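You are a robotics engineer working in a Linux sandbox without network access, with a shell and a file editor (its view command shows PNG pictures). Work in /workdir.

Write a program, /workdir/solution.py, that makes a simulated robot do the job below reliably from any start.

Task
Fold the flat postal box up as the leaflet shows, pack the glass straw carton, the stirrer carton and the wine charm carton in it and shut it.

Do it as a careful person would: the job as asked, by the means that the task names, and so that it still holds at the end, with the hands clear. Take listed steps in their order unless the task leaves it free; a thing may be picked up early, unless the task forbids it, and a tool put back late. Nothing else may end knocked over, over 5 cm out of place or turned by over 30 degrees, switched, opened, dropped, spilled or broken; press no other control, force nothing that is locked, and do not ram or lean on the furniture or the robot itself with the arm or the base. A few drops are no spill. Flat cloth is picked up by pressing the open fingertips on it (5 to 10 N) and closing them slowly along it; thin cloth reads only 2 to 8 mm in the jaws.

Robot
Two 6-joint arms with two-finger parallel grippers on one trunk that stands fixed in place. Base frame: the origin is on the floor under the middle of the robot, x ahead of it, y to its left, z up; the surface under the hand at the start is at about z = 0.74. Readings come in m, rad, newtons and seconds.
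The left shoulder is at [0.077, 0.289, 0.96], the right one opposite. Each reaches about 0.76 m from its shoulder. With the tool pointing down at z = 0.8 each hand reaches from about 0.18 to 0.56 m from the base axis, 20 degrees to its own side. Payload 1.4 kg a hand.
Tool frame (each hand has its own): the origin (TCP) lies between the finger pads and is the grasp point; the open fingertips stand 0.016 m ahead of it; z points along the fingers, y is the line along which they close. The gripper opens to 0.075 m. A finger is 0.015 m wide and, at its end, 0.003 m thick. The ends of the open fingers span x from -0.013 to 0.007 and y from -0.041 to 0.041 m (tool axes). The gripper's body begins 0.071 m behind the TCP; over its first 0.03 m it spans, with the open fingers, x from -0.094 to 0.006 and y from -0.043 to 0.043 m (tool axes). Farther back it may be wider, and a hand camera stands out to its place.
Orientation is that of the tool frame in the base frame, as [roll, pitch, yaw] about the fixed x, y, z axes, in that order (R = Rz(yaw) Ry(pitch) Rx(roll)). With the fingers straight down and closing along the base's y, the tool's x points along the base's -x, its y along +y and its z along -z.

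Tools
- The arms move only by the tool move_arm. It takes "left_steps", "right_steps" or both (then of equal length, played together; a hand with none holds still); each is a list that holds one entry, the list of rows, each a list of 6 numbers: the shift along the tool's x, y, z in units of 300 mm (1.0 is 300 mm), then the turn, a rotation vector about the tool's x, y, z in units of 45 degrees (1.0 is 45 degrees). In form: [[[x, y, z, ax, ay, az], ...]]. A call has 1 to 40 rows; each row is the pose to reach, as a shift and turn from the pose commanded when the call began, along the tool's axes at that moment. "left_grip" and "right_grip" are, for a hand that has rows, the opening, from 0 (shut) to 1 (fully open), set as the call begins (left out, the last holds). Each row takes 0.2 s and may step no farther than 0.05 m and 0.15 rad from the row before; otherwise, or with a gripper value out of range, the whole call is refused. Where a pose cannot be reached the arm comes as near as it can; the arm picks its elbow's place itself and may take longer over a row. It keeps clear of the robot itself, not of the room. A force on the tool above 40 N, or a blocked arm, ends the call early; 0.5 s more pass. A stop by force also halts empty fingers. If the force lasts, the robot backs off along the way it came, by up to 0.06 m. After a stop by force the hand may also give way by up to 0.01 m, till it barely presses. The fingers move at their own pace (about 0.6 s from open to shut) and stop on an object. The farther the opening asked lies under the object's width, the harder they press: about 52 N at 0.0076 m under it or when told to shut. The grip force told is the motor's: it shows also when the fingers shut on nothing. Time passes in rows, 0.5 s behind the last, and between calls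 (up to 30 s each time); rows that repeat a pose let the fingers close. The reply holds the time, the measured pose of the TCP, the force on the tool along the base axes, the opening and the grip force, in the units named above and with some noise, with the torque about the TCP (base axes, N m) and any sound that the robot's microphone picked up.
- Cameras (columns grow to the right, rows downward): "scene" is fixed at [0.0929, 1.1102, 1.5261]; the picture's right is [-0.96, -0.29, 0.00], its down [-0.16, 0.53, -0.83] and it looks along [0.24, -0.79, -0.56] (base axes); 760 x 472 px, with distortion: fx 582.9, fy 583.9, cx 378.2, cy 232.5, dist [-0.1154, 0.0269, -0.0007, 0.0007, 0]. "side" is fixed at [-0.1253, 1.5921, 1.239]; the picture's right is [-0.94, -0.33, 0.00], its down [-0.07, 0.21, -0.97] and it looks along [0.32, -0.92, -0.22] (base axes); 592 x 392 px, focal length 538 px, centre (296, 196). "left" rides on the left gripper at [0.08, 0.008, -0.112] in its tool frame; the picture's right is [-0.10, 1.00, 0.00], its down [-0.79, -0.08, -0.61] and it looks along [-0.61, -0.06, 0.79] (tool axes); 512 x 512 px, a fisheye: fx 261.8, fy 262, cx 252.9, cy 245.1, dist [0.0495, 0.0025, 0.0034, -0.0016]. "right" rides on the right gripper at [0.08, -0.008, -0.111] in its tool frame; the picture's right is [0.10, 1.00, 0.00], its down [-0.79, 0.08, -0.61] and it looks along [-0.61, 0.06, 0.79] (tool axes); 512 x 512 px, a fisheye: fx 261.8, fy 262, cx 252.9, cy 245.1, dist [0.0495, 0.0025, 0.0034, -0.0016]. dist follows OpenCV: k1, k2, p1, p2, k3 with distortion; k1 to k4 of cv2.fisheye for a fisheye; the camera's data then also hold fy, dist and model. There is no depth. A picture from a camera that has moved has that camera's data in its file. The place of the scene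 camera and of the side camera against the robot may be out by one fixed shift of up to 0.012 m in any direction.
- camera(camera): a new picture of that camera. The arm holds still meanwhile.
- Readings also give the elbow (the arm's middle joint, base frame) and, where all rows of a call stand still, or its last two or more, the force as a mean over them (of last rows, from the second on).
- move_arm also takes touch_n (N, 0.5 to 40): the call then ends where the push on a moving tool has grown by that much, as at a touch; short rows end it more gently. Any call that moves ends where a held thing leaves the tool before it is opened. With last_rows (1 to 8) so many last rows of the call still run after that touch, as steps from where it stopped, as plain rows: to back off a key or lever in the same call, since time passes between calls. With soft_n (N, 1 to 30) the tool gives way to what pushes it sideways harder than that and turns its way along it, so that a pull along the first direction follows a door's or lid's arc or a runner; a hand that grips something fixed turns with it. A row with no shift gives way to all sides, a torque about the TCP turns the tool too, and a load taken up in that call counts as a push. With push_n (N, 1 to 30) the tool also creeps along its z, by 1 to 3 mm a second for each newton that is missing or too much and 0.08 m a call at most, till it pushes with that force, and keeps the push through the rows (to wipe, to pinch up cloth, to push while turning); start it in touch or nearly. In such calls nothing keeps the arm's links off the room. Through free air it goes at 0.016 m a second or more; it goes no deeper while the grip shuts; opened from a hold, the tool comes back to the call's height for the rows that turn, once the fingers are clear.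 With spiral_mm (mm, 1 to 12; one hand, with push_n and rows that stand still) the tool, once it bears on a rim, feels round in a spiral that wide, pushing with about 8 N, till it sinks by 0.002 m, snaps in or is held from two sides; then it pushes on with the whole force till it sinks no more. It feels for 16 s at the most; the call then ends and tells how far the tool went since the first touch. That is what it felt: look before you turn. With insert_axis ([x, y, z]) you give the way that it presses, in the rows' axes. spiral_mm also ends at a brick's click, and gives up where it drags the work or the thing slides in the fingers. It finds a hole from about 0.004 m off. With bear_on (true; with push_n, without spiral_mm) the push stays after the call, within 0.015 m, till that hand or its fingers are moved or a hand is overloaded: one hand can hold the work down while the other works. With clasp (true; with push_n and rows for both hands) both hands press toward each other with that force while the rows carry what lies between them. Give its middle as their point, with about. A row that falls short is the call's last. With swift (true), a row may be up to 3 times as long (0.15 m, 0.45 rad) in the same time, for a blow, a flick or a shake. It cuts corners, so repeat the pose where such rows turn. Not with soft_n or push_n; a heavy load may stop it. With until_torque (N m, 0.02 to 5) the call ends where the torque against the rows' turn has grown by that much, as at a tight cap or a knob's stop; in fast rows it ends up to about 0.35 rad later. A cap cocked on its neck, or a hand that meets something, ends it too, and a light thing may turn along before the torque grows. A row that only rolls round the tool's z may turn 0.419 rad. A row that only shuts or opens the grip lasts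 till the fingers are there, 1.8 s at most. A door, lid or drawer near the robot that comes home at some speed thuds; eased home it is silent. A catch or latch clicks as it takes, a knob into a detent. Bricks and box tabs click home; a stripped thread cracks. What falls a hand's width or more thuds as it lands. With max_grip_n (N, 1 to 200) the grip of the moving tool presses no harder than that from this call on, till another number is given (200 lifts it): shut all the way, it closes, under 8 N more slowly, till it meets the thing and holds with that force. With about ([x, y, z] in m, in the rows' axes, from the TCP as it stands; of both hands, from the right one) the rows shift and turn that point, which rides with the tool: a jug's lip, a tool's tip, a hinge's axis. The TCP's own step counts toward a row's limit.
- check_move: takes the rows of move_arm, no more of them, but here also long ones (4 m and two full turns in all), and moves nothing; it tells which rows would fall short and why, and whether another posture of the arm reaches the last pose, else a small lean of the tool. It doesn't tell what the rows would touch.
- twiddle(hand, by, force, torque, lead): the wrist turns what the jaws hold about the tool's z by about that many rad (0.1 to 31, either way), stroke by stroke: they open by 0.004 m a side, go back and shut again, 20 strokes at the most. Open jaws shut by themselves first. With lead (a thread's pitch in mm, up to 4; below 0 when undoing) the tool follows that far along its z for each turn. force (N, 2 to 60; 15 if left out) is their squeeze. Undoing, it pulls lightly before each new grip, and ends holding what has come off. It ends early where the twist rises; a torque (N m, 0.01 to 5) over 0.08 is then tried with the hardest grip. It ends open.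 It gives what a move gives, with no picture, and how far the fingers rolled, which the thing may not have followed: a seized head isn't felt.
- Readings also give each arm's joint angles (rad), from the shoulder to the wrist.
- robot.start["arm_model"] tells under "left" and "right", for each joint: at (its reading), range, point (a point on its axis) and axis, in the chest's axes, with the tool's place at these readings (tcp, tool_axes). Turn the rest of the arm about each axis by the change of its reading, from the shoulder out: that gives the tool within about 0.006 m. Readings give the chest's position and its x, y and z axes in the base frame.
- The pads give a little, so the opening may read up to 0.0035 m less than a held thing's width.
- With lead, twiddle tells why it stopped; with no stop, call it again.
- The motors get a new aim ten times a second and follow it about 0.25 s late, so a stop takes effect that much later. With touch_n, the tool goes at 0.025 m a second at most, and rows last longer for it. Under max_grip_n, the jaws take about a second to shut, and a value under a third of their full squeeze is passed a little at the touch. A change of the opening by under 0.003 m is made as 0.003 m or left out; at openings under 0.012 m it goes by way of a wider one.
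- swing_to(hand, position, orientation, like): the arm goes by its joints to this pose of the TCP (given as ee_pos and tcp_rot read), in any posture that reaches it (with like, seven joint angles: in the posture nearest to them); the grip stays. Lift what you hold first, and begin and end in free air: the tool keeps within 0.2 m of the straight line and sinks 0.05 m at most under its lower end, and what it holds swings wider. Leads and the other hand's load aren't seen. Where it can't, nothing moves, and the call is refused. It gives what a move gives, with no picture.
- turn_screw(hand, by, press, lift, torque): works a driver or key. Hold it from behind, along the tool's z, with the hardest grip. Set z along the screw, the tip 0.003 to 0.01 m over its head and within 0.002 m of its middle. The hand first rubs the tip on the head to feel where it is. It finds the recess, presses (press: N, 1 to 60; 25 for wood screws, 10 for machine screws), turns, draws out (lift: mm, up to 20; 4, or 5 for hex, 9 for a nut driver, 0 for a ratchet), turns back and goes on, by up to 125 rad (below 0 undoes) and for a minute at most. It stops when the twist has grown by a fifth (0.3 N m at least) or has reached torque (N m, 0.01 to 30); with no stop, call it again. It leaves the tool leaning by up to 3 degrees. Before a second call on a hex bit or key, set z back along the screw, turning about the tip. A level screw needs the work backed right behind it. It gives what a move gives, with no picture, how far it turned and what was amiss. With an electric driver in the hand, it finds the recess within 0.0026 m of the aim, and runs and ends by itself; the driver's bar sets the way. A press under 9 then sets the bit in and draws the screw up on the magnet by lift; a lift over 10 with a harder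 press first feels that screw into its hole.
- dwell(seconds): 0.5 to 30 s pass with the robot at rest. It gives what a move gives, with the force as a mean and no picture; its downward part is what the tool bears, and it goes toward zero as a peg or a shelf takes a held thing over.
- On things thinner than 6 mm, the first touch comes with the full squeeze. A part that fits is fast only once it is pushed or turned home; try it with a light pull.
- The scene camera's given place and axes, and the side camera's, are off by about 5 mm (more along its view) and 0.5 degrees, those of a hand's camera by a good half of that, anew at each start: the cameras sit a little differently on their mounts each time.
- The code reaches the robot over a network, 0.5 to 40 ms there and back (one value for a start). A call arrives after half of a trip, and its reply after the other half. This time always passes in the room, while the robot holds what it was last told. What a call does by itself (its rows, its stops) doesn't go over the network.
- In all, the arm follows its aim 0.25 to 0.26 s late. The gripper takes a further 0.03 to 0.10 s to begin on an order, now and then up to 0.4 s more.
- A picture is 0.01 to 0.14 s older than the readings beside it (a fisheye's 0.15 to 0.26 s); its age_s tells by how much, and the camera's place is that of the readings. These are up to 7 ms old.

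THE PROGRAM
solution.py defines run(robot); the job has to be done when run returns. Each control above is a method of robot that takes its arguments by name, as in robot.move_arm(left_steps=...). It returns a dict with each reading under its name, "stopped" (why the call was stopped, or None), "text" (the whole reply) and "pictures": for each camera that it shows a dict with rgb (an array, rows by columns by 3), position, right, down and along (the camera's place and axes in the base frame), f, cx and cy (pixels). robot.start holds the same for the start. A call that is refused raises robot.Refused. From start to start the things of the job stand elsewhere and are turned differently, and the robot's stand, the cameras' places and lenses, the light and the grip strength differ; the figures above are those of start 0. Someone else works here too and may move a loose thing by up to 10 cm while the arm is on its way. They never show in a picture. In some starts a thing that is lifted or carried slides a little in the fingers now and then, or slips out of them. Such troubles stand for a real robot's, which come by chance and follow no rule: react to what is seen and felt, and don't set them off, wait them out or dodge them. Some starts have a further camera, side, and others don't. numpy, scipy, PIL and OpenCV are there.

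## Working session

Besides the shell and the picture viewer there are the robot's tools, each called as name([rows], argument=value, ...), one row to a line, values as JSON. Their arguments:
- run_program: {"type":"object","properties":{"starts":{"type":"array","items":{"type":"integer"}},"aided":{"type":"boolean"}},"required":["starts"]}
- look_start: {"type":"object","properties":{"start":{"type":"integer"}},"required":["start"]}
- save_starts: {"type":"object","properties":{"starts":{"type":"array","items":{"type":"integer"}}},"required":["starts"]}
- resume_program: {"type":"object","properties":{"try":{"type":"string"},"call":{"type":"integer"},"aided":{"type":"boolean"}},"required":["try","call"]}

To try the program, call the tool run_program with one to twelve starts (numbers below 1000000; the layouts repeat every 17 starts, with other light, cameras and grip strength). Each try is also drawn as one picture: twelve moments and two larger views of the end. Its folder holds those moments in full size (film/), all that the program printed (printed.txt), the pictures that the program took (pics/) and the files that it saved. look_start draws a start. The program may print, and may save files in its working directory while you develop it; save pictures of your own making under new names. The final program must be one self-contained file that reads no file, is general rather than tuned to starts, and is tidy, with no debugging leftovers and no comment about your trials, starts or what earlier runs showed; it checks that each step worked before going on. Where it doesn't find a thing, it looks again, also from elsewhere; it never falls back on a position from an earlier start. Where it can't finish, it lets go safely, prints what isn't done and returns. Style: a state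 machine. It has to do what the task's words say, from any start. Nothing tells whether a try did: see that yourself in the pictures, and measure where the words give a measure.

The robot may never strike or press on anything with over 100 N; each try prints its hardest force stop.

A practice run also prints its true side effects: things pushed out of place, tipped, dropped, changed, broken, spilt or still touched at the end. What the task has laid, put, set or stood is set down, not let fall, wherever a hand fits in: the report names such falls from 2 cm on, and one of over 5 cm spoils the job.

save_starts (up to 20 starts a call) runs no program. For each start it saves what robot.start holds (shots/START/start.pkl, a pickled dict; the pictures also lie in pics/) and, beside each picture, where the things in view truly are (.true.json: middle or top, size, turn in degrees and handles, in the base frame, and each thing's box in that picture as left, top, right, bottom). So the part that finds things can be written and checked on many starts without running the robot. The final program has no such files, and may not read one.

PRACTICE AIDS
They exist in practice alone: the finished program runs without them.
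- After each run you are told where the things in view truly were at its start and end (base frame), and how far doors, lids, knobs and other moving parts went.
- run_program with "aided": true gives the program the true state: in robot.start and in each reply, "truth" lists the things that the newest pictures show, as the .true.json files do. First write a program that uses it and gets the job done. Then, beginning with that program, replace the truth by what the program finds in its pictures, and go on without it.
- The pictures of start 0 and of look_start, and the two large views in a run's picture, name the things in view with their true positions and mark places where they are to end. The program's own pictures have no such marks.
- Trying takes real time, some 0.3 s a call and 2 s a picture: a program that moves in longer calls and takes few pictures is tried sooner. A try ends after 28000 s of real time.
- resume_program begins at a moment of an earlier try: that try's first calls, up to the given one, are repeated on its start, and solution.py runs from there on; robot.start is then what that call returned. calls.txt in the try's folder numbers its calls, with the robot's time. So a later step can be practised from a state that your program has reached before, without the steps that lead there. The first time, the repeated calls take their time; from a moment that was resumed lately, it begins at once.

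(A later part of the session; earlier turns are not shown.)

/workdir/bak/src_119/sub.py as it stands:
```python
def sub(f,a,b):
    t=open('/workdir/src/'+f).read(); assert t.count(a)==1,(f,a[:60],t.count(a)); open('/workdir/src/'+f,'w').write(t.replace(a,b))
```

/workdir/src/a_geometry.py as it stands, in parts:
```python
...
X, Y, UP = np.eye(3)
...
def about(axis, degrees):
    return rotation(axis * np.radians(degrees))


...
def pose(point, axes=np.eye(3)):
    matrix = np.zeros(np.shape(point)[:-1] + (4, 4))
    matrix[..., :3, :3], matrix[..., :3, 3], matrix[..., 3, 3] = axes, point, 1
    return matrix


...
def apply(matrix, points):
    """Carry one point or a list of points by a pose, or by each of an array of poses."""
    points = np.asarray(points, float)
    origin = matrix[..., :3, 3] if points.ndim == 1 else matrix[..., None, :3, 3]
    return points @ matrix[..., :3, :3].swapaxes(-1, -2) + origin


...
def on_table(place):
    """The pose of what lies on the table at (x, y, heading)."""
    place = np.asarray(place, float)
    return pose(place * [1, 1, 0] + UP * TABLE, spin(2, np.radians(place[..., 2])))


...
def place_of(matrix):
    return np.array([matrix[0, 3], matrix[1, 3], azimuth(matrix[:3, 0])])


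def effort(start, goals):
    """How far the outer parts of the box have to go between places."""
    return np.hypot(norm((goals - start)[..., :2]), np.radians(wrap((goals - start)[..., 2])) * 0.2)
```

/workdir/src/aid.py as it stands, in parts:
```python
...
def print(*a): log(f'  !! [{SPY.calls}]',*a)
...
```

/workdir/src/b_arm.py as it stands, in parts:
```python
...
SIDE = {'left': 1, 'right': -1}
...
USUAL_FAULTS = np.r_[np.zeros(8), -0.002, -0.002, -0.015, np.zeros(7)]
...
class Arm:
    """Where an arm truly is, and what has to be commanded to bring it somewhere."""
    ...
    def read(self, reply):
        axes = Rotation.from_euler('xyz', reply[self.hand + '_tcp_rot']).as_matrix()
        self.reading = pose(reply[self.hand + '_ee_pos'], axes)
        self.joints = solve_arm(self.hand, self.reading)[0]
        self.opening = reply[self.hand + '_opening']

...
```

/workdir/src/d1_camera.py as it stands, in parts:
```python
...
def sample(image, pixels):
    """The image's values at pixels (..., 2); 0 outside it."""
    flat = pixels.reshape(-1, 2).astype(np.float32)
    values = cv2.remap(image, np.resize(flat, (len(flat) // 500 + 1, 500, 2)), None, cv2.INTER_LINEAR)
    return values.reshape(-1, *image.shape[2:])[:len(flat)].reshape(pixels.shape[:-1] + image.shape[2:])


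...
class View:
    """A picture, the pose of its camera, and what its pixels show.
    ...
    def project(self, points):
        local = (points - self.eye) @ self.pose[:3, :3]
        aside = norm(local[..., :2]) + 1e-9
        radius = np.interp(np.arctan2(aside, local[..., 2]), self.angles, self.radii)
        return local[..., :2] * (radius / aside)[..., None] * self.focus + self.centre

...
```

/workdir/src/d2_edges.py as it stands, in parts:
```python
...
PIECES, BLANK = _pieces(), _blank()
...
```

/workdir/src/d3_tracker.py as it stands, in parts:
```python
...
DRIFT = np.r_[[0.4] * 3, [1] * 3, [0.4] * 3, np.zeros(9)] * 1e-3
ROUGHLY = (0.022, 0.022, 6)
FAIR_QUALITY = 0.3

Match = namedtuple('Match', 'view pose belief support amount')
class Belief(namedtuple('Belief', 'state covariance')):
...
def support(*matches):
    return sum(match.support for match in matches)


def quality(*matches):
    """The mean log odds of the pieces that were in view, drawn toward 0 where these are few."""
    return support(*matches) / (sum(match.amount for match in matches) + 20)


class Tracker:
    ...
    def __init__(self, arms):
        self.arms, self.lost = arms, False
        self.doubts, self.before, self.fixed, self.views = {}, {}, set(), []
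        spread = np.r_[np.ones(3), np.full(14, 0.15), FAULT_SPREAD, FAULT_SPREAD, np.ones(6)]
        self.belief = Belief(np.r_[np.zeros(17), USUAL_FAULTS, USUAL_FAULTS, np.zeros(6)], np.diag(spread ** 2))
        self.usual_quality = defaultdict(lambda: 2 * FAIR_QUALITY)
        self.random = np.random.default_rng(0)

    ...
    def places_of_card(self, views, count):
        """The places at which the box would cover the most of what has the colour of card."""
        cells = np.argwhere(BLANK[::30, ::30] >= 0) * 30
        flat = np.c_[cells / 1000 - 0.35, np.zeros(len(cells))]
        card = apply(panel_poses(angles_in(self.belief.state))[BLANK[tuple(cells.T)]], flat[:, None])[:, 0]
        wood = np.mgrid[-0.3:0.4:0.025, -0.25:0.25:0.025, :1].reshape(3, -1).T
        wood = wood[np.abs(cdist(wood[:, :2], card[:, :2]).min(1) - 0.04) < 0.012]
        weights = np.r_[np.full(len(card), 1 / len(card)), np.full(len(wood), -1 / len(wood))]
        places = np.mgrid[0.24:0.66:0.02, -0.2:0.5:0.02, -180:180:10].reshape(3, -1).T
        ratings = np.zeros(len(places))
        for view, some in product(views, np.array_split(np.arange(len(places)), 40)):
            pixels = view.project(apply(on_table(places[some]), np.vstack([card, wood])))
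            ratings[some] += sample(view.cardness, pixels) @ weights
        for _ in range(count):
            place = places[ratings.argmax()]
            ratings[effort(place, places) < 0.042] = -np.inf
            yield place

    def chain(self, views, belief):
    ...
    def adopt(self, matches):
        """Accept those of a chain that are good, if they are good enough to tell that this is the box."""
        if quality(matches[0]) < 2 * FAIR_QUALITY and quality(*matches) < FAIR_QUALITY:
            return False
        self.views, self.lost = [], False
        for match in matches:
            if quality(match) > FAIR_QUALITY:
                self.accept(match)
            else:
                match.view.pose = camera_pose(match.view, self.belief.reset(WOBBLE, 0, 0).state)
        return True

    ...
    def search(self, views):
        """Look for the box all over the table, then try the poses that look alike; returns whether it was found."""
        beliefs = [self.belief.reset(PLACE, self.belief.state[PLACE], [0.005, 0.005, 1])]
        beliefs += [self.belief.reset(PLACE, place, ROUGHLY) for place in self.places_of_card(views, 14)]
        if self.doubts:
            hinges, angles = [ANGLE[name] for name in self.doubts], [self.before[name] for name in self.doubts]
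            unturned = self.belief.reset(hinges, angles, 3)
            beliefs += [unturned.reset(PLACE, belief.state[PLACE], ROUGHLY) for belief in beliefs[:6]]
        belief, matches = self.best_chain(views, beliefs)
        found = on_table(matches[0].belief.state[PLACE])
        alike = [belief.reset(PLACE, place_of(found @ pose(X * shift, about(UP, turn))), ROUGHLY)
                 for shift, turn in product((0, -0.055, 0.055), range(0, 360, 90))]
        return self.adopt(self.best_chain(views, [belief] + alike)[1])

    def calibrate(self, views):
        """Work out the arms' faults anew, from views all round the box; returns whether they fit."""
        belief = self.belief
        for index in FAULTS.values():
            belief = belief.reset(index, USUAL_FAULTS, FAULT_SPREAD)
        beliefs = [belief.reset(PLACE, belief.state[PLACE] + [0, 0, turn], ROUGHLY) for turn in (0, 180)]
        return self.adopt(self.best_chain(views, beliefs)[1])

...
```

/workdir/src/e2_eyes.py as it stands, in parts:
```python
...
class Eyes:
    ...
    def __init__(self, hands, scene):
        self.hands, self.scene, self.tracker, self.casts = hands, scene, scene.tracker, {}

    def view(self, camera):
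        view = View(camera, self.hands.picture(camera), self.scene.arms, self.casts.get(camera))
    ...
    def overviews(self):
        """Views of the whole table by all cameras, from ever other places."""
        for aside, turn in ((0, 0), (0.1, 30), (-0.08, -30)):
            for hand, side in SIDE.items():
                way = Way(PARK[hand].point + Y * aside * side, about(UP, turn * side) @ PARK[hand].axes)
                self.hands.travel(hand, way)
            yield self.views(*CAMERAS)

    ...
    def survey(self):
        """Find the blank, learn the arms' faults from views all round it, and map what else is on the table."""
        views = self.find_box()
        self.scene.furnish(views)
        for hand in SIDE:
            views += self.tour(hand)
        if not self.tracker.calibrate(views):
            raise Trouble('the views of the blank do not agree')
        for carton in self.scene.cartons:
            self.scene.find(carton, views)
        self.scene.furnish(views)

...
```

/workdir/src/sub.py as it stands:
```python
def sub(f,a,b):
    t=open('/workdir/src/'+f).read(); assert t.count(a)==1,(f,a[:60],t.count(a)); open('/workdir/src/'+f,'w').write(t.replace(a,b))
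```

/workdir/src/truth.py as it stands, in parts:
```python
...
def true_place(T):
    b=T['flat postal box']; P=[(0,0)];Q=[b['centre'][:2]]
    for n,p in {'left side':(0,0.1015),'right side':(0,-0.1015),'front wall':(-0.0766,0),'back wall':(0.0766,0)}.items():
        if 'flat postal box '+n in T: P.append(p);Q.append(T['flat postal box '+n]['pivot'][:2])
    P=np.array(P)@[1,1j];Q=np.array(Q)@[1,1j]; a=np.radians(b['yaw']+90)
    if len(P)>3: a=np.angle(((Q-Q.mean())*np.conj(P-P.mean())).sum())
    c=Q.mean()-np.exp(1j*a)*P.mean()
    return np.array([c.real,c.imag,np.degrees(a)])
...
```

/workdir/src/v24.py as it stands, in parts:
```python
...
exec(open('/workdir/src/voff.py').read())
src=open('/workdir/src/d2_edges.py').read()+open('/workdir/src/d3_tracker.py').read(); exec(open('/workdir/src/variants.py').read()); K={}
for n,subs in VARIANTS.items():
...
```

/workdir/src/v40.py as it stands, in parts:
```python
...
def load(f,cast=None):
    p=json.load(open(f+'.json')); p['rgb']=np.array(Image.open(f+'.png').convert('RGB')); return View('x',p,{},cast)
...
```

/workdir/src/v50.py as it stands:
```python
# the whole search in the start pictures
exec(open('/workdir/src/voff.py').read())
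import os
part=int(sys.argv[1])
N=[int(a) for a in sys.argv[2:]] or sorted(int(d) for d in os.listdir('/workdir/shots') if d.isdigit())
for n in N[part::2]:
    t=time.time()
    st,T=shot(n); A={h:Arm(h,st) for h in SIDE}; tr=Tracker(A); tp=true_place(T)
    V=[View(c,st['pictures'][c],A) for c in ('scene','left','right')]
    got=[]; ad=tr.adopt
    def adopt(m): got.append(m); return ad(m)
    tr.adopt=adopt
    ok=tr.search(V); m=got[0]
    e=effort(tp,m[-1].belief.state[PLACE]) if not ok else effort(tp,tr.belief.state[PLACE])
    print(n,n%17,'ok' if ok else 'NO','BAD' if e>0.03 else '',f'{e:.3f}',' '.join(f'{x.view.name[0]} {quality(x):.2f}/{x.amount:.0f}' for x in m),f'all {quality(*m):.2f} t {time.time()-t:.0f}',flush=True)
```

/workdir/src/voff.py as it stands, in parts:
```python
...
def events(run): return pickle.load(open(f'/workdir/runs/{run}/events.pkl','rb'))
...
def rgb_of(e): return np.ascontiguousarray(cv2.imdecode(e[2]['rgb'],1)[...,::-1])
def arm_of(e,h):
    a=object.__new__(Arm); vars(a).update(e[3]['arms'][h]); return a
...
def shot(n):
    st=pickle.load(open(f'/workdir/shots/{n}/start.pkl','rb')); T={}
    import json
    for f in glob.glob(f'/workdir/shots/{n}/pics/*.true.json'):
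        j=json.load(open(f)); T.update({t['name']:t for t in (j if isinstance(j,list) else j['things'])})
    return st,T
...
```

View /workdir/v/a.png

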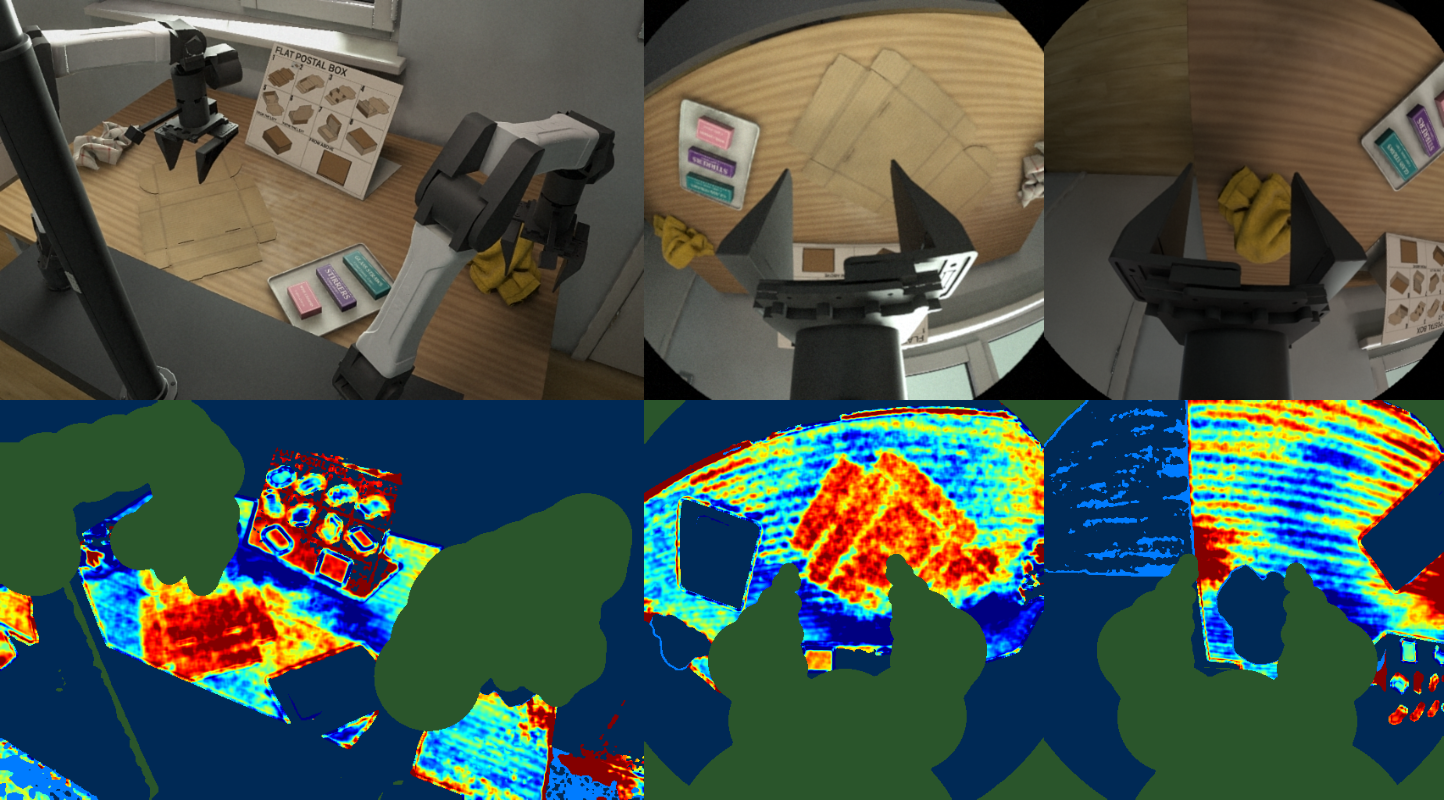

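```bash
cd /workdir/src; cat > v52.py <<'E'
exec(open('/workdir/src/voff.py').read())
import os
part=int(sys.argv[1])
N=sorted(int(d) for d in os.listdir('/workdir/shots') if d.isdigit())
out={}
def ratings_of(views):
    cells = np.argwhere(BLANK[::30, ::30] >= 0) * 30
    card = np.c_[cells / 1000 - 0.35, np.zeros(len(cells))]
    wood = np.mgrid[-0.3:0.4:0.025, -0.25:0.25:0.025, :1].reshape(3, -1).T
    wood = wood[np.abs(cdist(wood[:, :2], card[:, :2]).min(1) - 0.04) < 0.012]
    weights = np.r_[np.full(len(card), 1 / len(card)), np.full(len(wood), -1 / len(wood))]
    places = np.mgrid[0.24:0.66:0.02, -0.2:0.5:0.02, -180:180:10].reshape(3, -1).T
    R=np.zeros((len(views),len(places)),np.float32)
    for (k,view), some in product(enumerate(views), np.array_split(np.arange(len(places)), 40)):
        pixels = view.project(apply(on_table(places[some]), np.vstack([card, wood])))
        R[k,some] = sample(view.cardness, pixels) @ weights
    return R
for n in N[part::2]:
    st,T=shot(n); A={h:Arm(h,st) for h in SIDE}; tp=true_place(T)
    V=[View(c,st['pictures'][c],A) for c in ('scene','left','right')]
    out[n]=(tp,ratings_of(V))
if part==0:
    S=[e for e in events('119_start71') if e[0]=='see']; casts={}
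    for k in range(0,9,3):
        V=[]
        for e in S[k:k+3]:
            A={h:arm_of(e,h) for h in SIDE}
            v=View(e[1],{**e[2],'rgb':rgb_of(e)},A,casts.get(e[1])); casts.setdefault(e[1],v.cast); V.append(v)
        out[7100+k]=(true_place(S[k][3]['seen']),ratings_of(V))
pickle.dump(out,open(f'/tmp/r{part}.pkl','wb'))
E
export OMP_NUM_THREADS=1 OPENBLAS_NUM_THREADS=1
(python3 v52.py 0 & python3 v52.py 1; wait); cat > v53.py <<'E'
exec(open('/workdir/src/voff.py').read())
D={**pickle.load(open('/tmp/r0.pkl','rb')),**pickle.load(open('/tmp/r1.pkl','rb'))}
places = np.mgrid[0.24:0.66:0.02, -0.2:0.5:0.02, -180:180:10].reshape(3, -1).T
def cands(R,mode,count,sep=0.042):
    R=R.copy()
    rows={'sum':[R.sum(0)],'each':[R.sum(0),*R],'each2':[R.sum(0),R.sum(0),*R]}[mode]
    rows=np.array(rows); P=[]
    for k in range(count):
        p=places[rows[k%len(rows)].argmax()]; rows[:,effort(p,places)<sep]=-np.inf; P.append(p)
    return np.array(P)
def alike(tp):
    f=on_table(tp); return [place_of(f @ pose(X * s, about(UP, t))) for s,t in product((0, -0.055, 0.055), range(0, 360, 90))]
for mode,count,sep in (('sum',14,0.042),('sum',24,0.042),('sum',24,0.06),('each',16,0.042),('each',24,0.042),('each2',20,0.042),('each2',25,0.042),('each2',25,0.055)):
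    E={n:min(effort(tp,cands(R,mode,count,sep))) for n,(tp,R) in D.items()}
    e=np.array(list(E.values())); print(mode,count,sep,np.percentile(e,[50,90,97,100]),{n:round(float(v),2) for n,v in E.items() if v>0.045})
E
python3 v53.py
```

```text
sum 14 0.042 [0.02  0.03  0.058 0.252] {7100: 0.06, 7103: 0.21, 7106: 0.06, 71: 0.1, 325: 0.05, 329: 0.25}
sum 24 0.042 [0.02  0.026 0.04  0.171] {7100: 0.06, 7103: 0.17, 71: 0.07, 325: 0.05}
sum 24 0.06 [0.021 0.033 0.041 0.068] {7100: 0.07, 71: 0.07, 325: 0.05}
each 16 0.042 [0.02  0.03  0.036 0.153] {7100: 0.09, 7103: 0.15, 325: 0.05}
each 24 0.042 [0.02  0.03  0.036 0.153] {7100: 0.05, 7103: 0.15, 325: 0.05}
each2 20 0.042 [0.02  0.026 0.036 0.153] {7103: 0.15, 325: 0.05}
each2 25 0.042 [0.02  0.026 0.036 0.153] {7103: 0.15, 325: 0.05}
each2 25 0.055 [0.02  0.032 0.039 0.053] {7100: 0.05, 7103: 0.05, 325: 0.05}
```

```bash
cd /workdir/src; cat > /tmp/e1.py <<'E'
from sub import sub
sub('d3_tracker.py','''        """The places at which the box would cover the most of what has the colour of card."""
''','''        """The places at which the box would cover the most of what has the colour of card.

        Sheen on the wood may pass for card in some views, so each view also names places of its own.
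        """
''')
sub('d3_tracker.py','''        ratings = np.zeros(len(places))
        for view, some in product(views, np.array_split(np.arange(len(places)), 40)):
            pixels = view.project(apply(on_table(places[some]), np.vstack([card, wood])))
            ratings[some] += sample(view.cardness, pixels) @ weights
        for _ in range(count):
            place = places[ratings.argmax()]
            ratings[effort(place, places) < 0.042] = -np.inf
            yield place
''','''        ratings = np.zeros((len(views) + 2, len(places)))
        for (row, view), some in product(enumerate(views, 2), np.array_split(np.arange(len(places)), 40)):
            pixels = view.project(apply(on_table(places[some]), np.vstack([card, wood])))
            ratings[row, some] = sample(view.cardness, pixels) @ weights
        ratings[:2] = ratings.sum(0)
        for row in islice(cycle(ratings), count):
            place = places[row.argmax()]
            ratings[:, effort(place, places) < 0.055] = -np.inf
            yield place
''')
sub('d3_tracker.py','self.places_of_card(views, 14)]','self.places_of_card(views, 25)]')
sub('d3_tracker.py','''        if quality(matches[0]) < 2 * FAIR_QUALITY and quality(*matches) < FAIR_QUALITY:
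            return False
''','''        if not any(quality(*some) > least and support(*some) > FAIR_SUPPORT
                   for some, least in ((matches[:1], 2 * FAIR_QUALITY), (matches, FAIR_QUALITY))):
            return False
''')
sub('d3_tracker.py','FAIR_QUALITY = 0.3\n','FAIR_QUALITY, FAIR_SUPPORT = 0.3, 60\n')
E
PYTHONPATH=. python3 /tmp/e1.py; head -30 a_geometry.py
```

```text
"""Fold a flat postal box, pack three cartons in it and shut it.

The parts, in their order: geometry, the arms, the model of the box, sight, motion,
the planner, the steps that it chooses among, and the state machine that does the job.
Lengths are in metres and forces in newtons; joints are in radians, other angles in degrees.
"""
import re
from collections import Counter, defaultdict, namedtuple
from contextlib import suppress
from copy import copy
from functools import cached_property, lru_cache, partial
from itertools import product

import cv2
import numpy as np
from scipy import ndimage
from scipy.spatial.distance import cdist
from scipy.spatial.transform import Rotation
from scipy.stats import siegelslopes

# ======================================================================== geometry

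X, Y, UP = np.eye(3)
NOTHING = np.zeros(3)
TABLE = 0.74


class Trouble(Exception):
    """A step cannot go on as it was planned."""
```

```bash
cd /workdir/src; cat > /tmp/e1.py <<'E'
from sub import sub
sub('a_geometry.py','from itertools import product','from itertools import cycle, islice, product')
sub('a_geometry.py','from collections import Counter, defaultdict, namedtuple','from collections import Counter, defaultdict, deque, namedtuple')
sub('d3_tracker.py','''        self.belief = Belief(np.r_[np.zeros(17), USUAL_FAULTS, USUAL_FAULTS, np.zeros(6)], np.diag(spread ** 2))
''','''        state = np.r_[PLACES.mean(0), np.zeros(14), USUAL_FAULTS, USUAL_FAULTS, np.zeros(6)]
        self.belief = Belief(state, np.diag(spread ** 2))
''')
sub('d3_tracker.py','''ROUGHLY = (0.022, 0.022, 6)
''','''PLACES, ROUGHLY = np.mgrid[0.24:0.66:0.02, -0.2:0.5:0.02, -180:180:10].reshape(3, -1).T, (0.022, 0.022, 6)
''')
sub('d3_tracker.py','''        places = np.mgrid[0.24:0.66:0.02, -0.2:0.5:0.02, -180:180:10].reshape(3, -1).T
        ratings = np.zeros((len(views) + 2, len(places)))
        for (row, view), some in product(enumerate(views, 2), np.array_split(np.arange(len(places)), 40)):
            pixels = view.project(apply(on_table(places[some]), np.vstack([card, wood])))
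''','''        ratings = np.zeros((len(views) + 2, len(PLACES)))
        for (row, view), some in product(enumerate(views, 2), np.array_split(np.arange(len(PLACES)), 40)):
            pixels = view.project(apply(on_table(PLACES[some]), np.vstack([card, wood])))
''')
sub('d3_tracker.py','''            place = places[row.argmax()]
            ratings[:, effort(place, places) < 0.055] = -np.inf
''','''            place = PLACES[row.argmax()]
            ratings[:, effort(place, PLACES) < 0.055] = -np.inf
''')
sub('e2_eyes.py','''        self.hands, self.scene, self.tracker, self.casts = hands, scene, scene.tracker, {}
''','''        self.hands, self.scene, self.tracker, self.casts = hands, scene, scene.tracker, {}
        self.lookouts = deque([(0, 0), (0.1, 30), (-0.08, -30)])
''')
sub('e2_eyes.py','''        for aside, turn in ((0, 0), (0.1, 30), (-0.08, -30)):
''','''        for aside, turn in list(self.lookouts):
''')
sub('e2_eyes.py','''        if not self.tracker.calibrate(views):
''','''        if not self.tracker.calibrate(views):
            self.lookouts.rotate()
''')
E
PYTHONPATH=. python3 /tmp/e1.py; grep -n "PLACES\b" *.py | grep -v "^[tv][0-9]" | head -20
export OMP_NUM_THREADS=1 OPENBLAS_NUM_THREADS=1
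(python3 v50.py 0 > /tmp/s0.txt 2>&1 & python3 v50.py 1 > /tmp/s1.txt 2>&1; wait) > /dev/null 2>&1 &
sleep 1; cat b_arm.py
```

```text
d3_tracker.py:14:PLACES, ROUGHLY = np.mgrid[0.24:0.66:0.02, -0.2:0.5:0.02, -180:180:10].reshape(3, -1).T, (0.022, 0.022, 6)
d3_tracker.py:82:        state = np.r_[PLACES.mean(0), np.zeros(14), USUAL_FAULTS, USUAL_FAULTS, np.zeros(6)]
d3_tracker.py:205:        ratings = np.zeros((len(views) + 2, len(PLACES)))
d3_tracker.py:206:        for (row, view), some in product(enumerate(views, 2), np.array_split(np.arange(len(PLACES)), 40)):
d3_tracker.py:207:            pixels = view.project(apply(on_table(PLACES[some]), np.vstack([card, wood])))
d3_tracker.py:211:            place = PLACES[row.argmax()]
d3_tracker.py:212:            ratings[:, effort(place, PLACES) < 0.055] = -np.inf
# ======================================================================== the arms

SIDE = {'left': 1, 'right': -1}
OTHER = {'left': 'right', 'right': 'left'}
SHOULDER = {hand: np.array([0.06, 0.3 * side, 0.96]) for hand, side in SIDE.items()}
LIMITS = np.array([[-2.58, -1.535, 0.035, -1.535, 0.035, -2.059],
                   [3.01, 2.059, 3.054, 1.535, 3.106, 2.059]])
UPPER_ARM, FOREARM, WRIST = 0.264, np.array([0.245, 0, 0.06]), 0.074
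FLANGE, TOOL = about(Y, 90), np.array([0.044, 0, 0.1663])
TIP = np.array([0, 0, 0.015])
WIDE = 0.075
DOWN = frame(-UP, -X)

STIFFNESS = np.array([80, 80, 80, 11, 10.5, 10])            # N m per rad that the command is ahead
DRAG = np.array([4.5, 12.5, 9, 8, 8.5, 6]) * 1e-3           # rad by which friction keeps a joint behind
FLEX = np.array([1.5, 0.7, 0.7, 4.3, 2.8, 3]) * 1e-3        # rad per N m that the readings do not show
PLAY = np.array([3.3, 0.6, 0, 0.2, 1.1, 0.4]) * 1e-3        # rad of backlash
MASSES = np.array([1.3, 0.9, 0.45, 0.35, 0.65])

# An arm's faults: the zeros of its joints, then shift and turn of its shoulder and of its camera's mount.
USUAL_FAULTS = np.r_[np.zeros(8), -0.002, -0.002, -0.015, np.zeros(7)]
FAULT_SPREAD = np.r_[8, 14, 10, 33, 26, 30, 9, 3, 3, 4, 5, 2, 3, 2, 3, 5, 5, 5] * 1e-3

Links = namedtuple('Links', 'shoulder elbow wrist centre wrist_axes tool')


def limit_margin(joints):
    return np.minimum(joints - LIMITS[0], LIMITS[1] - joints).min(-1)


def solve_arm(hand, tool):
    """The joints for tool poses, and how far these are from a limit (below 0: out of reach)."""
    side, axes = SIDE[hand], tool[..., :3, :3]
    centre = tool[..., :3, 3] - axes @ TOOL - SHOULDER[hand]
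    swing = np.arctan2(centre[..., 1], centre[..., 0])
    local = spin(2, -swing) @ axes @ FLANGE.T
    pitch = (np.arctan2(-local[..., 2, 0], local[..., 0, 0]) + np.pi / 2) % (2 * np.pi) - np.pi / 2
    yaw = np.arcsin(np.clip(local[..., 1, 0], -1, 1))
    roll = np.arctan2(-local[..., 1, 2], local[..., 1, 1])
    out = norm(centre[..., :2]) - 0.02 - WRIST * np.cos(pitch)
    up = centre[..., 2] + WRIST * np.sin(pitch)
    span, forearm = np.hypot(out, up), norm(FOREARM)
    bend = np.arccos(np.clip((span ** 2 - UPPER_ARM ** 2 - forearm ** 2) / (2 * UPPER_ARM * forearm), -1, 1))
    lift = np.arctan2(out, up) - np.arctan2(forearm * np.sin(bend), UPPER_ARM + forearm * np.cos(bend))
    elbow = bend + np.arctan2(FOREARM[2], FOREARM[0])
    joints = np.stack([-side * swing, lift, elbow, pitch - lift - elbow + np.pi / 2,
                       np.pi / 2 + side * yaw, -side * roll], -1)
    return joints, np.minimum(limit_margin(joints), (UPPER_ARM + forearm - 0.009 - span) * 10)


def links_at(hand, joints):
    side = SIDE[hand]
    swing, lift, elbow, pitch, yaw, roll = np.moveaxis(joints, -1, 0)
    base = spin(2, -side * swing)
    forearm = base @ spin(1, lift + elbow - np.pi / 2)
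    wrist_axes = forearm @ spin(1, pitch)
    axes = wrist_axes @ spin(2, side * (yaw - np.pi / 2)) @ spin(0, -side * roll) @ FLANGE
    shoulder = SHOULDER[hand] + base[..., 0] * 0.02
    elbow = shoulder + (base @ spin(1, lift))[..., 2] * UPPER_ARM
    wrist = elbow + forearm @ FOREARM
    centre = wrist + wrist_axes[..., 0] * WRIST
    return Links(shoulder, elbow, wrist, centre, wrist_axes, pose(centre + axes @ TOOL, axes))


def joint_lines(hand, links):
    """The axes of the six joints, and a point on each."""
    side, level = SIDE[hand], links.wrist_axes[..., 1]
    axes = -side * UP, level, level, level, side * links.wrist_axes[..., 2], -side * links.tool[..., :3, 2]
    points = SHOULDER[hand], links.shoulder, links.elbow, links.wrist, links.centre, links.centre
    return np.stack(np.broadcast_arrays(*axes), -2), np.stack(np.broadcast_arrays(*points), -2)


def jacobian(hand, joints):
    """One row for each joint: the shift and the turn that it gives the tool."""
    links = links_at(hand, joints)
    axes, points = joint_lines(hand, links)
    return np.concatenate([cross(axes, links.tool[..., None, :3, 3] - points), axes], -1)


def weight_torques(hand, joints):
    links = links_at(hand, joints)
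    axes, points = joint_lines(hand, links)
    middles = np.vstack([(points[1:4] + points[2:5]) / 2, links.centre + links.tool[:3, 2] * 0.02,
                         apply(links.tool, [-0.038, 0, -0.09])])
    levers = np.array([MASSES[j:] @ (middles[j:] - points[j + 1]) for j in range(5)])
    return np.r_[0, (cross(levers, -9.81 * UP) * axes[1:]).sum(1)]


def shoulder_fault(hand, faults):
    turn = rotation(faults[9:12])
    return pose(SHOULDER[hand] + faults[6:9] - turn @ SHOULDER[hand], turn)


def true_tool(hand, faults, joints):
    return shoulder_fault(hand, faults) @ links_at(hand, joints + faults[:6]).tool


def _gripper_balls():
    """Rows of x, y, z, radius, and the side to which the ball goes as the jaws open."""
    balls = []
    for z, thickness, belly, count in ((0.013, 0.003, -0.005, 2), (0, 0.005, -0.016, 2), (-0.018, 0.009, -0.031, 3),
                                       (-0.038, 0.016, -0.048, 4), (-0.056, 0.024, -0.05, 3)):
        radius = thickness / 2
        balls += [(x, side * radius, z, radius, side)
                  for x in np.linspace(belly + radius, 0.007 - radius, count) for side in (1, -1)]
    balls += [(x, y, -0.085, 0.019, 0) for x in (-0.078, -0.044, -0.01) for y in (-0.028, 0, 0.028)]
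    balls += [(-0.044, 0, -0.12, 0.033, 0), (-0.044, 0, -0.16, 0.036, 0), (0.01, 0, -0.122, 0.012, 0),
              (0.04, 0, -0.122, 0.012, 0), (0.085, 0, -0.118, 0.024, 0)]
    return np.array(balls)


# For keeping clear, an arm is a set of balls: first the fingers, then the rest of the gripper, then the links.
GRIPPER = _gripper_balls()
FINGERS = np.count_nonzero(GRIPPER[:, 4])
RADII = np.r_[GRIPPER[:, 3], 0.035, 0.036, 0.04, [0.036] * 5, [0.045] * 3]
BULK = np.r_[0:FINGERS:3, FINGERS:len(RADII)]
GIRTH = RADII[BULK] + 0.005 * (BULK >= len(GRIPPER))


def gripper_balls(tool, opening):
    return apply(tool, GRIPPER[:, :3] + np.multiply.outer(opening / 2, GRIPPER[:, 4:] * Y))


def arm_balls(hand, joints, opening):
    shoulder, elbow, wrist, centre, wrist_axes, tool = links_at(hand, joints)
    knee = elbow + 0.03 * unit(elbow - (shoulder + wrist) / 2)
    balls = [centre + wrist_axes[..., 2] * 0.05, (wrist + centre) / 2 + wrist_axes[..., 2] * 0.03, wrist]
    balls += [wrist + (knee - wrist) * share for share in np.linspace(0.15, 0.95, 5)]
    balls += [elbow + (shoulder - elbow) * share for share in (0, 0.18, 0.36)]
    return np.concatenate([gripper_balls(tool, opening), np.stack(balls, -2)], -2)


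def apart(arms, others):
    """The gap between each arm of `arms` (..., balls, 3) and the nearest of all the `others`."""
    balls, others = arms[..., BULK, :], others[..., BULK, :].reshape(-1, 3)
    gaps = cdist(balls.reshape(-1, 3), others) - np.resize(GIRTH, len(others))
    return (gaps.min(1).reshape(balls.shape[:-1]) - GIRTH).min(-1)


class Way:
    """The tool's point `at` stands at `point`, with the tool's `axes`, and pushes with `force` and `torque`."""

    def __init__(self, point, axes, force=NOTHING, at=TIP, torque=NOTHING):
        self.point, self.axes, self.force, self.at, self.torque = np.array(point, float), axes, force, at, torque

    @property
    def tool(self):
        return pose(self.point - self.axes @ self.at, self.axes)

    @property
    def wrench(self):
        return np.concatenate([self.force, cross(self.axes @ self.at, self.force) + self.torque])

    def within(self, matrix):
        axes = matrix[:3, :3]
        return Way(apply(matrix, self.point), axes @ self.axes, axes @ self.force, self.at, axes @ self.torque)

    def shifted(self, shift=NOTHING):
        """This way, shifted and without its push."""
        return Way(self.point + shift, self.axes, at=self.at)

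    def pushing(self, force):
        return Way(self.point, self.axes, force, self.at)

    def adjusted(self, shift, force=NOTHING):
        return Way(self.point + shift, self.axes, self.force + force, self.at, self.torque)

    def withdrawn(self, distance):
        return self.shifted(-self.axes[:, 2] * distance)

    def toward(self, goal, share):
        point = apply(self.tool, goal.at)
        torque = self.torque + cross(self.point - point, self.force)
        axes = rotation(rotation_vector(goal.axes @ self.axes.T) * share) @ self.axes
        return Way(point + (goal.point - point) * share, axes, self.force + (goal.force - self.force) * share,
                   goal.at, torque + (goal.torque - torque) * share)

    def steps_to(self, goal, step, turn):
        """Ways up to the goal, of which none is far from the last or pushes much harder."""
        ramp = 1 if norm(self.force) < 1.5 and norm(goal.force) < 4.5 else 2.5
        count = max(1, norm(goal.point - apply(self.tool, goal.at)) / step, norm(goal.force - self.force) / ramp,
                    norm(goal.tool[:3, 3] - self.tool[:3, 3]) / 0.03,
                    norm(rotation_vector(goal.axes @ self.axes.T)) / turn)
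        count = int(np.ceil(count - 1e-6))
        return [self.toward(goal, (k + 1) / count) for k in range(count)]


def way_of(tool):
    return Way(apply(tool, TIP), tool[:3, :3])


class Arm:
    """Where an arm truly is, and what has to be commanded to bring it somewhere."""

    def __init__(self, hand, reply):
        self.hand, self.faults = hand, USUAL_FAULTS.copy()
        self.sense, self.grip = np.zeros(6), WIDE
        self.read(reply)
        self.forget_aim()

    def read(self, reply):
        axes = Rotation.from_euler('xyz', reply[self.hand + '_tcp_rot']).as_matrix()
        self.reading = pose(reply[self.hand + '_ee_pos'], axes)
        self.joints = solve_arm(self.hand, self.reading)[0]
        self.opening = reply[self.hand + '_opening']

    def forget_aim(self):
        """Take the readings for the command, as the robot does after a stop."""
        self.command, self.aimed, self.torques, self.adrift = self.reading, self.joints, np.zeros(6), True
        self.way = way_of(self.tool)

    @property
    def bent_joints(self):
        return self.joints + FLEX * (weight_torques(self.hand, self.joints) - self.torques) - PLAY * self.sense

    @property
    def tool(self):
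        return true_tool(self.hand, self.faults, self.bent_joints)

    @property
    def point(self):
        """Where the point of the tool that is being steered has got to."""
        return apply(self.tool, self.way.at)

    @property
    def balls(self):
        """The arm as it stands and as it is commanded: the robot keeps the other arm clear of both."""
        return arm_balls(self.hand, solve_arm(self.hand, np.array([self.way.tool, self.command]))[0], self.opening)

    @property
    def true_balls(self):
        balls = arm_balls(self.hand, self.bent_joints + self.faults[:6], self.opening)
        return apply(shoulder_fault(self.hand, self.faults), balls)

    def camera_correction(self, faults):
        """What carries the hand camera's pose, as it is given, to the true one."""
        return true_tool(self.hand, faults, self.bent_joints) @ nudge(faults[12:]) @ inverse(self.reading)

    def aim(self, way, sense=None):
        """The pose to command for a way; it makes up for the arm's faults, friction and give."""
        joints = solve_arm(self.hand, inverse(shoulder_fault(self.hand, self.faults)) @ way.tool)[0] - self.faults[:6]
        self.torques = jacobian(self.hand, joints) @ way.wrench
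        joints = joints - FLEX * (weight_torques(self.hand, joints) - self.torques)
        self.sense = np.clip(self.sense + ((joints - self.aimed) / 0.002 if sense is None else sense), -1, 1)
        self.aimed, self.way = joints, way
        return links_at(self.hand, joints + (DRAG + PLAY) * self.sense + self.torques / STIFFNESS).tool
```

```bash
cd /workdir/src; cat t43.py; cat ../runs/119_start84/printed.txt | head -30; sed -n 495,530p ../runs/119_start84/calls.txt | cut -c1-220; python3 t43.py 119_start84 480 495 500 504 508 512 516 520 522 524 2>&1 | tail -20; cat x.py ld.py
```

```text
exec(open('/workdir/src/ld.py').read())
R=pickle.load(open(f'/workdir/runs/{sys.argv[1]}/rec.pkl','rb'))
for k in R:
    if k['call'] in map(int,sys.argv[2:]):
        T={h:pose(k['r'][h+'_ee_pos'],Rotation.from_euler('xyz',k['r'][h+'_tcp_rot']).as_matrix()) for h in SIDE}
        J={h:solve_arm(h,T[h])[0] for h in SIDE}; B={h:arm_balls(h,J[h],0.02) for h in SIDE}
        g=BARE_ROOM.gaps(B['right'])-RADII; L=links_at('right',J['right'])
        print(k['call'],'J',J['right'],'read',np.round(k['r']['right_joint angles'],2),'\n  elbow',L.elbow,k['r']['right_elbow'],'wrist',L.wrist,'centre',L.centre,'tcp',T['right'][:3,3],'x',T['right'][:3,0],'z',T['right'][:3,2])
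        print('  body gap',g.min().round(3),g.argmin(),len(g),B['right'][g.argmin()],'apart',apart(B['right'],B['left']).round(3),'F',k['r']['right_contact_force'])
495 921.9 s move_arm
496 923.1 s move_arm
497 924.4 s move_arm
498 925.5 s move_arm
499 927.2 s move_arm
500 928.1 s move_arm
501 929.5 s move_arm
502 931.6 s move_arm
503 933.7 s move_arm
504 934.9 s move_arm
505 936.0 s move_arm
506 936.8 s move_arm
507 937.9 s move_arm
508 940.0 s move_arm
509 942.2 s move_arm
510 943.3 s move_arm
511 944.6 s move_arm
512 945.4 s move_arm
513 946.7 s move_arm
514 948.9 s move_arm
515 951.0 s move_arm
516 952.1 s move_arm
517 953.3 s move_arm
518 954.0 s move_arm
519 955.5 s move_arm
520 957.7 s move_arm
521 958.6 s move_arm
522 959.4 s move_arm
523 960.1 s move_arm
524 961.5 s move_arm
525 962.2 s move_arm
526 962.9 s move_arm
527 964.3 s move_arm
528 965.0 s move_arm
529 965.8 s move_arm
530 966.5 s move_arm
  elbow [ 0.172 -0.068  1.076] [0.1711, -0.068, 1.0759] wrist [0.277 0.152 1.012] centre [0.291 0.181 0.945] tcp [0.341 0.205 0.782] x [-0.811 -0.201 -0.549] z [ 0.515  0.199 -0.834]
  body gap 0.011 41 53 [0.211 0.165 0.834] apart 0.135 F [1.1, -2.9, 2.2]
508 J [1.131 1.132 0.967 0.607 1.938 0.782] read [1.13 1.13 0.   0.97 0.61 1.94 0.78] 
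  elbow [ 0.17  -0.066  1.072] [0.1698, -0.066, 1.072] wrist [0.273 0.153 1.001] centre [0.287 0.181 0.934] tcp [0.332 0.206 0.77 ] x [-0.824 -0.206 -0.529] z [ 0.492  0.204 -0.846]
  body gap 0.001 41 53 [0.204 0.165 0.825] apart 0.141 F [3.8, 4.3, 16.1]
512 J [1.129 1.136 0.924 0.636 1.966 0.784] read [1.13 1.14 0.   0.92 0.64 1.96 0.78] 
  elbow [ 0.171 -0.065  1.071] [0.171, -0.0661, 1.0711] wrist [0.275 0.155 1.009] centre [0.289 0.184 0.942] tcp [0.34  0.208 0.779] x [-0.812 -0.193 -0.551] z [ 0.518  0.195 -0.833]
  body gap 0.001 41 53 [0.209 0.169 0.831] apart 0.134 F [-4.2, -6.4, -1.0]
516 J [1.142 1.129 0.94  0.619 1.976 0.786] read [1.14 1.13 0.   0.94 0.62 1.98 0.79] 
  elbow [ 0.168 -0.065  1.073] [0.1681, -0.065, 1.073] wrist [0.269 0.157 1.008] centre [0.282 0.186 0.942] tcp [0.334 0.211 0.78 ] x [-0.805 -0.197 -0.56 ] z [ 0.525  0.202 -0.827]
  body gap 0.001 41 53 [0.204 0.171 0.83 ] apart 0.135 F [0.1, -2.7, -1.3]
520 J [1.151 1.135 0.93  0.648 1.955 0.792] read [1.15 1.14 0.   0.93 0.65 1.96 0.79] 
  elbow [ 0.166 -0.063  1.071] [0.1662, -0.063, 1.0709] wrist [0.265 0.16  1.008] centre [0.278 0.188 0.941] tcp [0.325 0.211 0.777] x [-0.818 -0.213 -0.535] z [ 0.499  0.199 -0.843]
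  body gap -0.009 41 53 [0.196 0.17  0.831] apart 0.137 F [0.4, 1.2, 20.1]
522 J [1.152 1.134 0.924 0.648 1.958 0.793] read [1.15 1.13 0.   0.92 0.65 1.96 0.79] 
  elbow [ 0.165 -0.063  1.072] [0.1651, -0.0629, 1.0719] wrist [0.265 0.16  1.01 ] centre [0.277 0.189 0.943] tcp [0.326 0.213 0.78 ] x [-0.815 -0.209 -0.54 ] z [ 0.504  0.203 -0.839]
  body gap -0.009 41 53 [0.197 0.172 0.833] apart 0.135 F [1.1, 2.7, 17.6]
524 J [1.152 1.14  0.94  0.664 1.962 0.796] read [1.15 1.14 0.   0.94 0.66 1.96 0.8 ] 
  elbow [ 0.166 -0.063  1.07 ] [0.1658, -0.063, 1.07] wrist [0.265 0.16  1.003] centre [0.276 0.186 0.935] tcp [0.322 0.205 0.77 ] x [-0.823 -0.224 -0.523] z [ 0.494  0.172 -0.852]
  body gap -0.009 41 53 [0.194 0.165 0.827] apart 0.141 F [-1.1, -5.0, 15.5]
FAKED=set()
def fake(job,make):
    name=job.stage.__name__
    if name in('fold_sides','fold_ears','fold_wings','fold_flap','shut') and name not in FAKED:
        FAKED.add(name); r=np.random.default_rng(int(job.hands.time*1000)); a=r.uniform(0,6.28); d=r.uniform(0.04,0.09)
        off=np.array([d*np.cos(a),d*np.sin(a),r.uniform(-20,20)]); job.tracker.belief.state[PLACE]+=off; log(f'[{SPY.calls}] FAKE',off); PLAN[0]=1
PLAN=[0]
spy_on(Job,'prepare',before=fake)
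# offline: load the whole dev solution and revive a snapshot
import pickle,sys,time,os,glob
os.chdir('/tmp')
for _f in 'a_geometry b_arm c_box d1_camera d2_edges d3_tracker d_room d4_scene e_motion f_planner g_steps e2_eyes h_job truth'.split(): exec(open(f'/workdir/src/{_f}.py').read())
np.set_printoptions(precision=3,suppress=True,linewidth=200)
_t=open('/workdir/src/aid.py').read(); exec(_t[_t.index('def revive'):_t.index('def spy_on')])
class Dummy:
    def __init__(s,run): s.start=pickle.load(open('/workdir/shots/0/start.pkl','rb'))
def snaps(run): return pickle.load(open(f'/workdir/runs/{run}/snaps.pkl','rb'))
def job_at(run,call):
    job=Job(Dummy(run)); k=snaps(run)[call]
    old=vars(revive(k['scene'])); job.scene.arms.update(old.pop('arms')); t=old.pop('tracker'); vars(job.scene).update(old)
    job.tracker.belief=Belief(*t['belief']); job.tracker.usual_quality.update(t['usual']); job.snap=k
    return job
def room_picture(scene,T=None,k=5):
    h=scene.room.heights; im=cv2.applyColorMap(np.uint8(np.clip(h/0.2,0,1)**0.5*255),cv2.COLORMAP_VIRIDIS)
    im=cv2.resize(im[::-1,::-1],None,fx=k,fy=k,interpolation=cv2.INTER_NEAREST)
    px=lambda p:tuple(np.int32([(170-(p[1]+0.8)/CELL)*k,(110-(p[0]+0.1)/CELL)*k]))
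    for p,M in zip(PANELS.values(),scene.panels):
        Q=apply(M,np.c_[p.outline,np.zeros(len(p.outline))]); cv2.polylines(im,[np.array([px(q) for q in Q])],True,(255,255,255))
    cv2.line(im,px([np.polyval(scene.room.edge,-0.7),-0.7]),px([np.polyval(scene.room.edge,0.8),0.8]),(0,0,255))
    for n,t in (T or {}).items():
        if 'size' in t and 'yaw' in t and 'postal' not in n:
            c=np.array([[-1,-1,0],[1,-1,0],[1,1,0],[-1,1,0]])*np.array(t['size'])/2@about(UP,t['yaw']).T+t['centre']
            cv2.polylines(im,[np.array([px(q) for q in c])],True,(0,128,255))
    return im
def grid(T,cols,name='a'):
    T=list(T)
    while len(T)%cols: T.append(T[0]*0)
    cv2.imwrite(f'/workdir/v/{name}.png',np.vstack([np.hstack(T[i:i+cols]) for i in range(0,len(T),cols)]))
```

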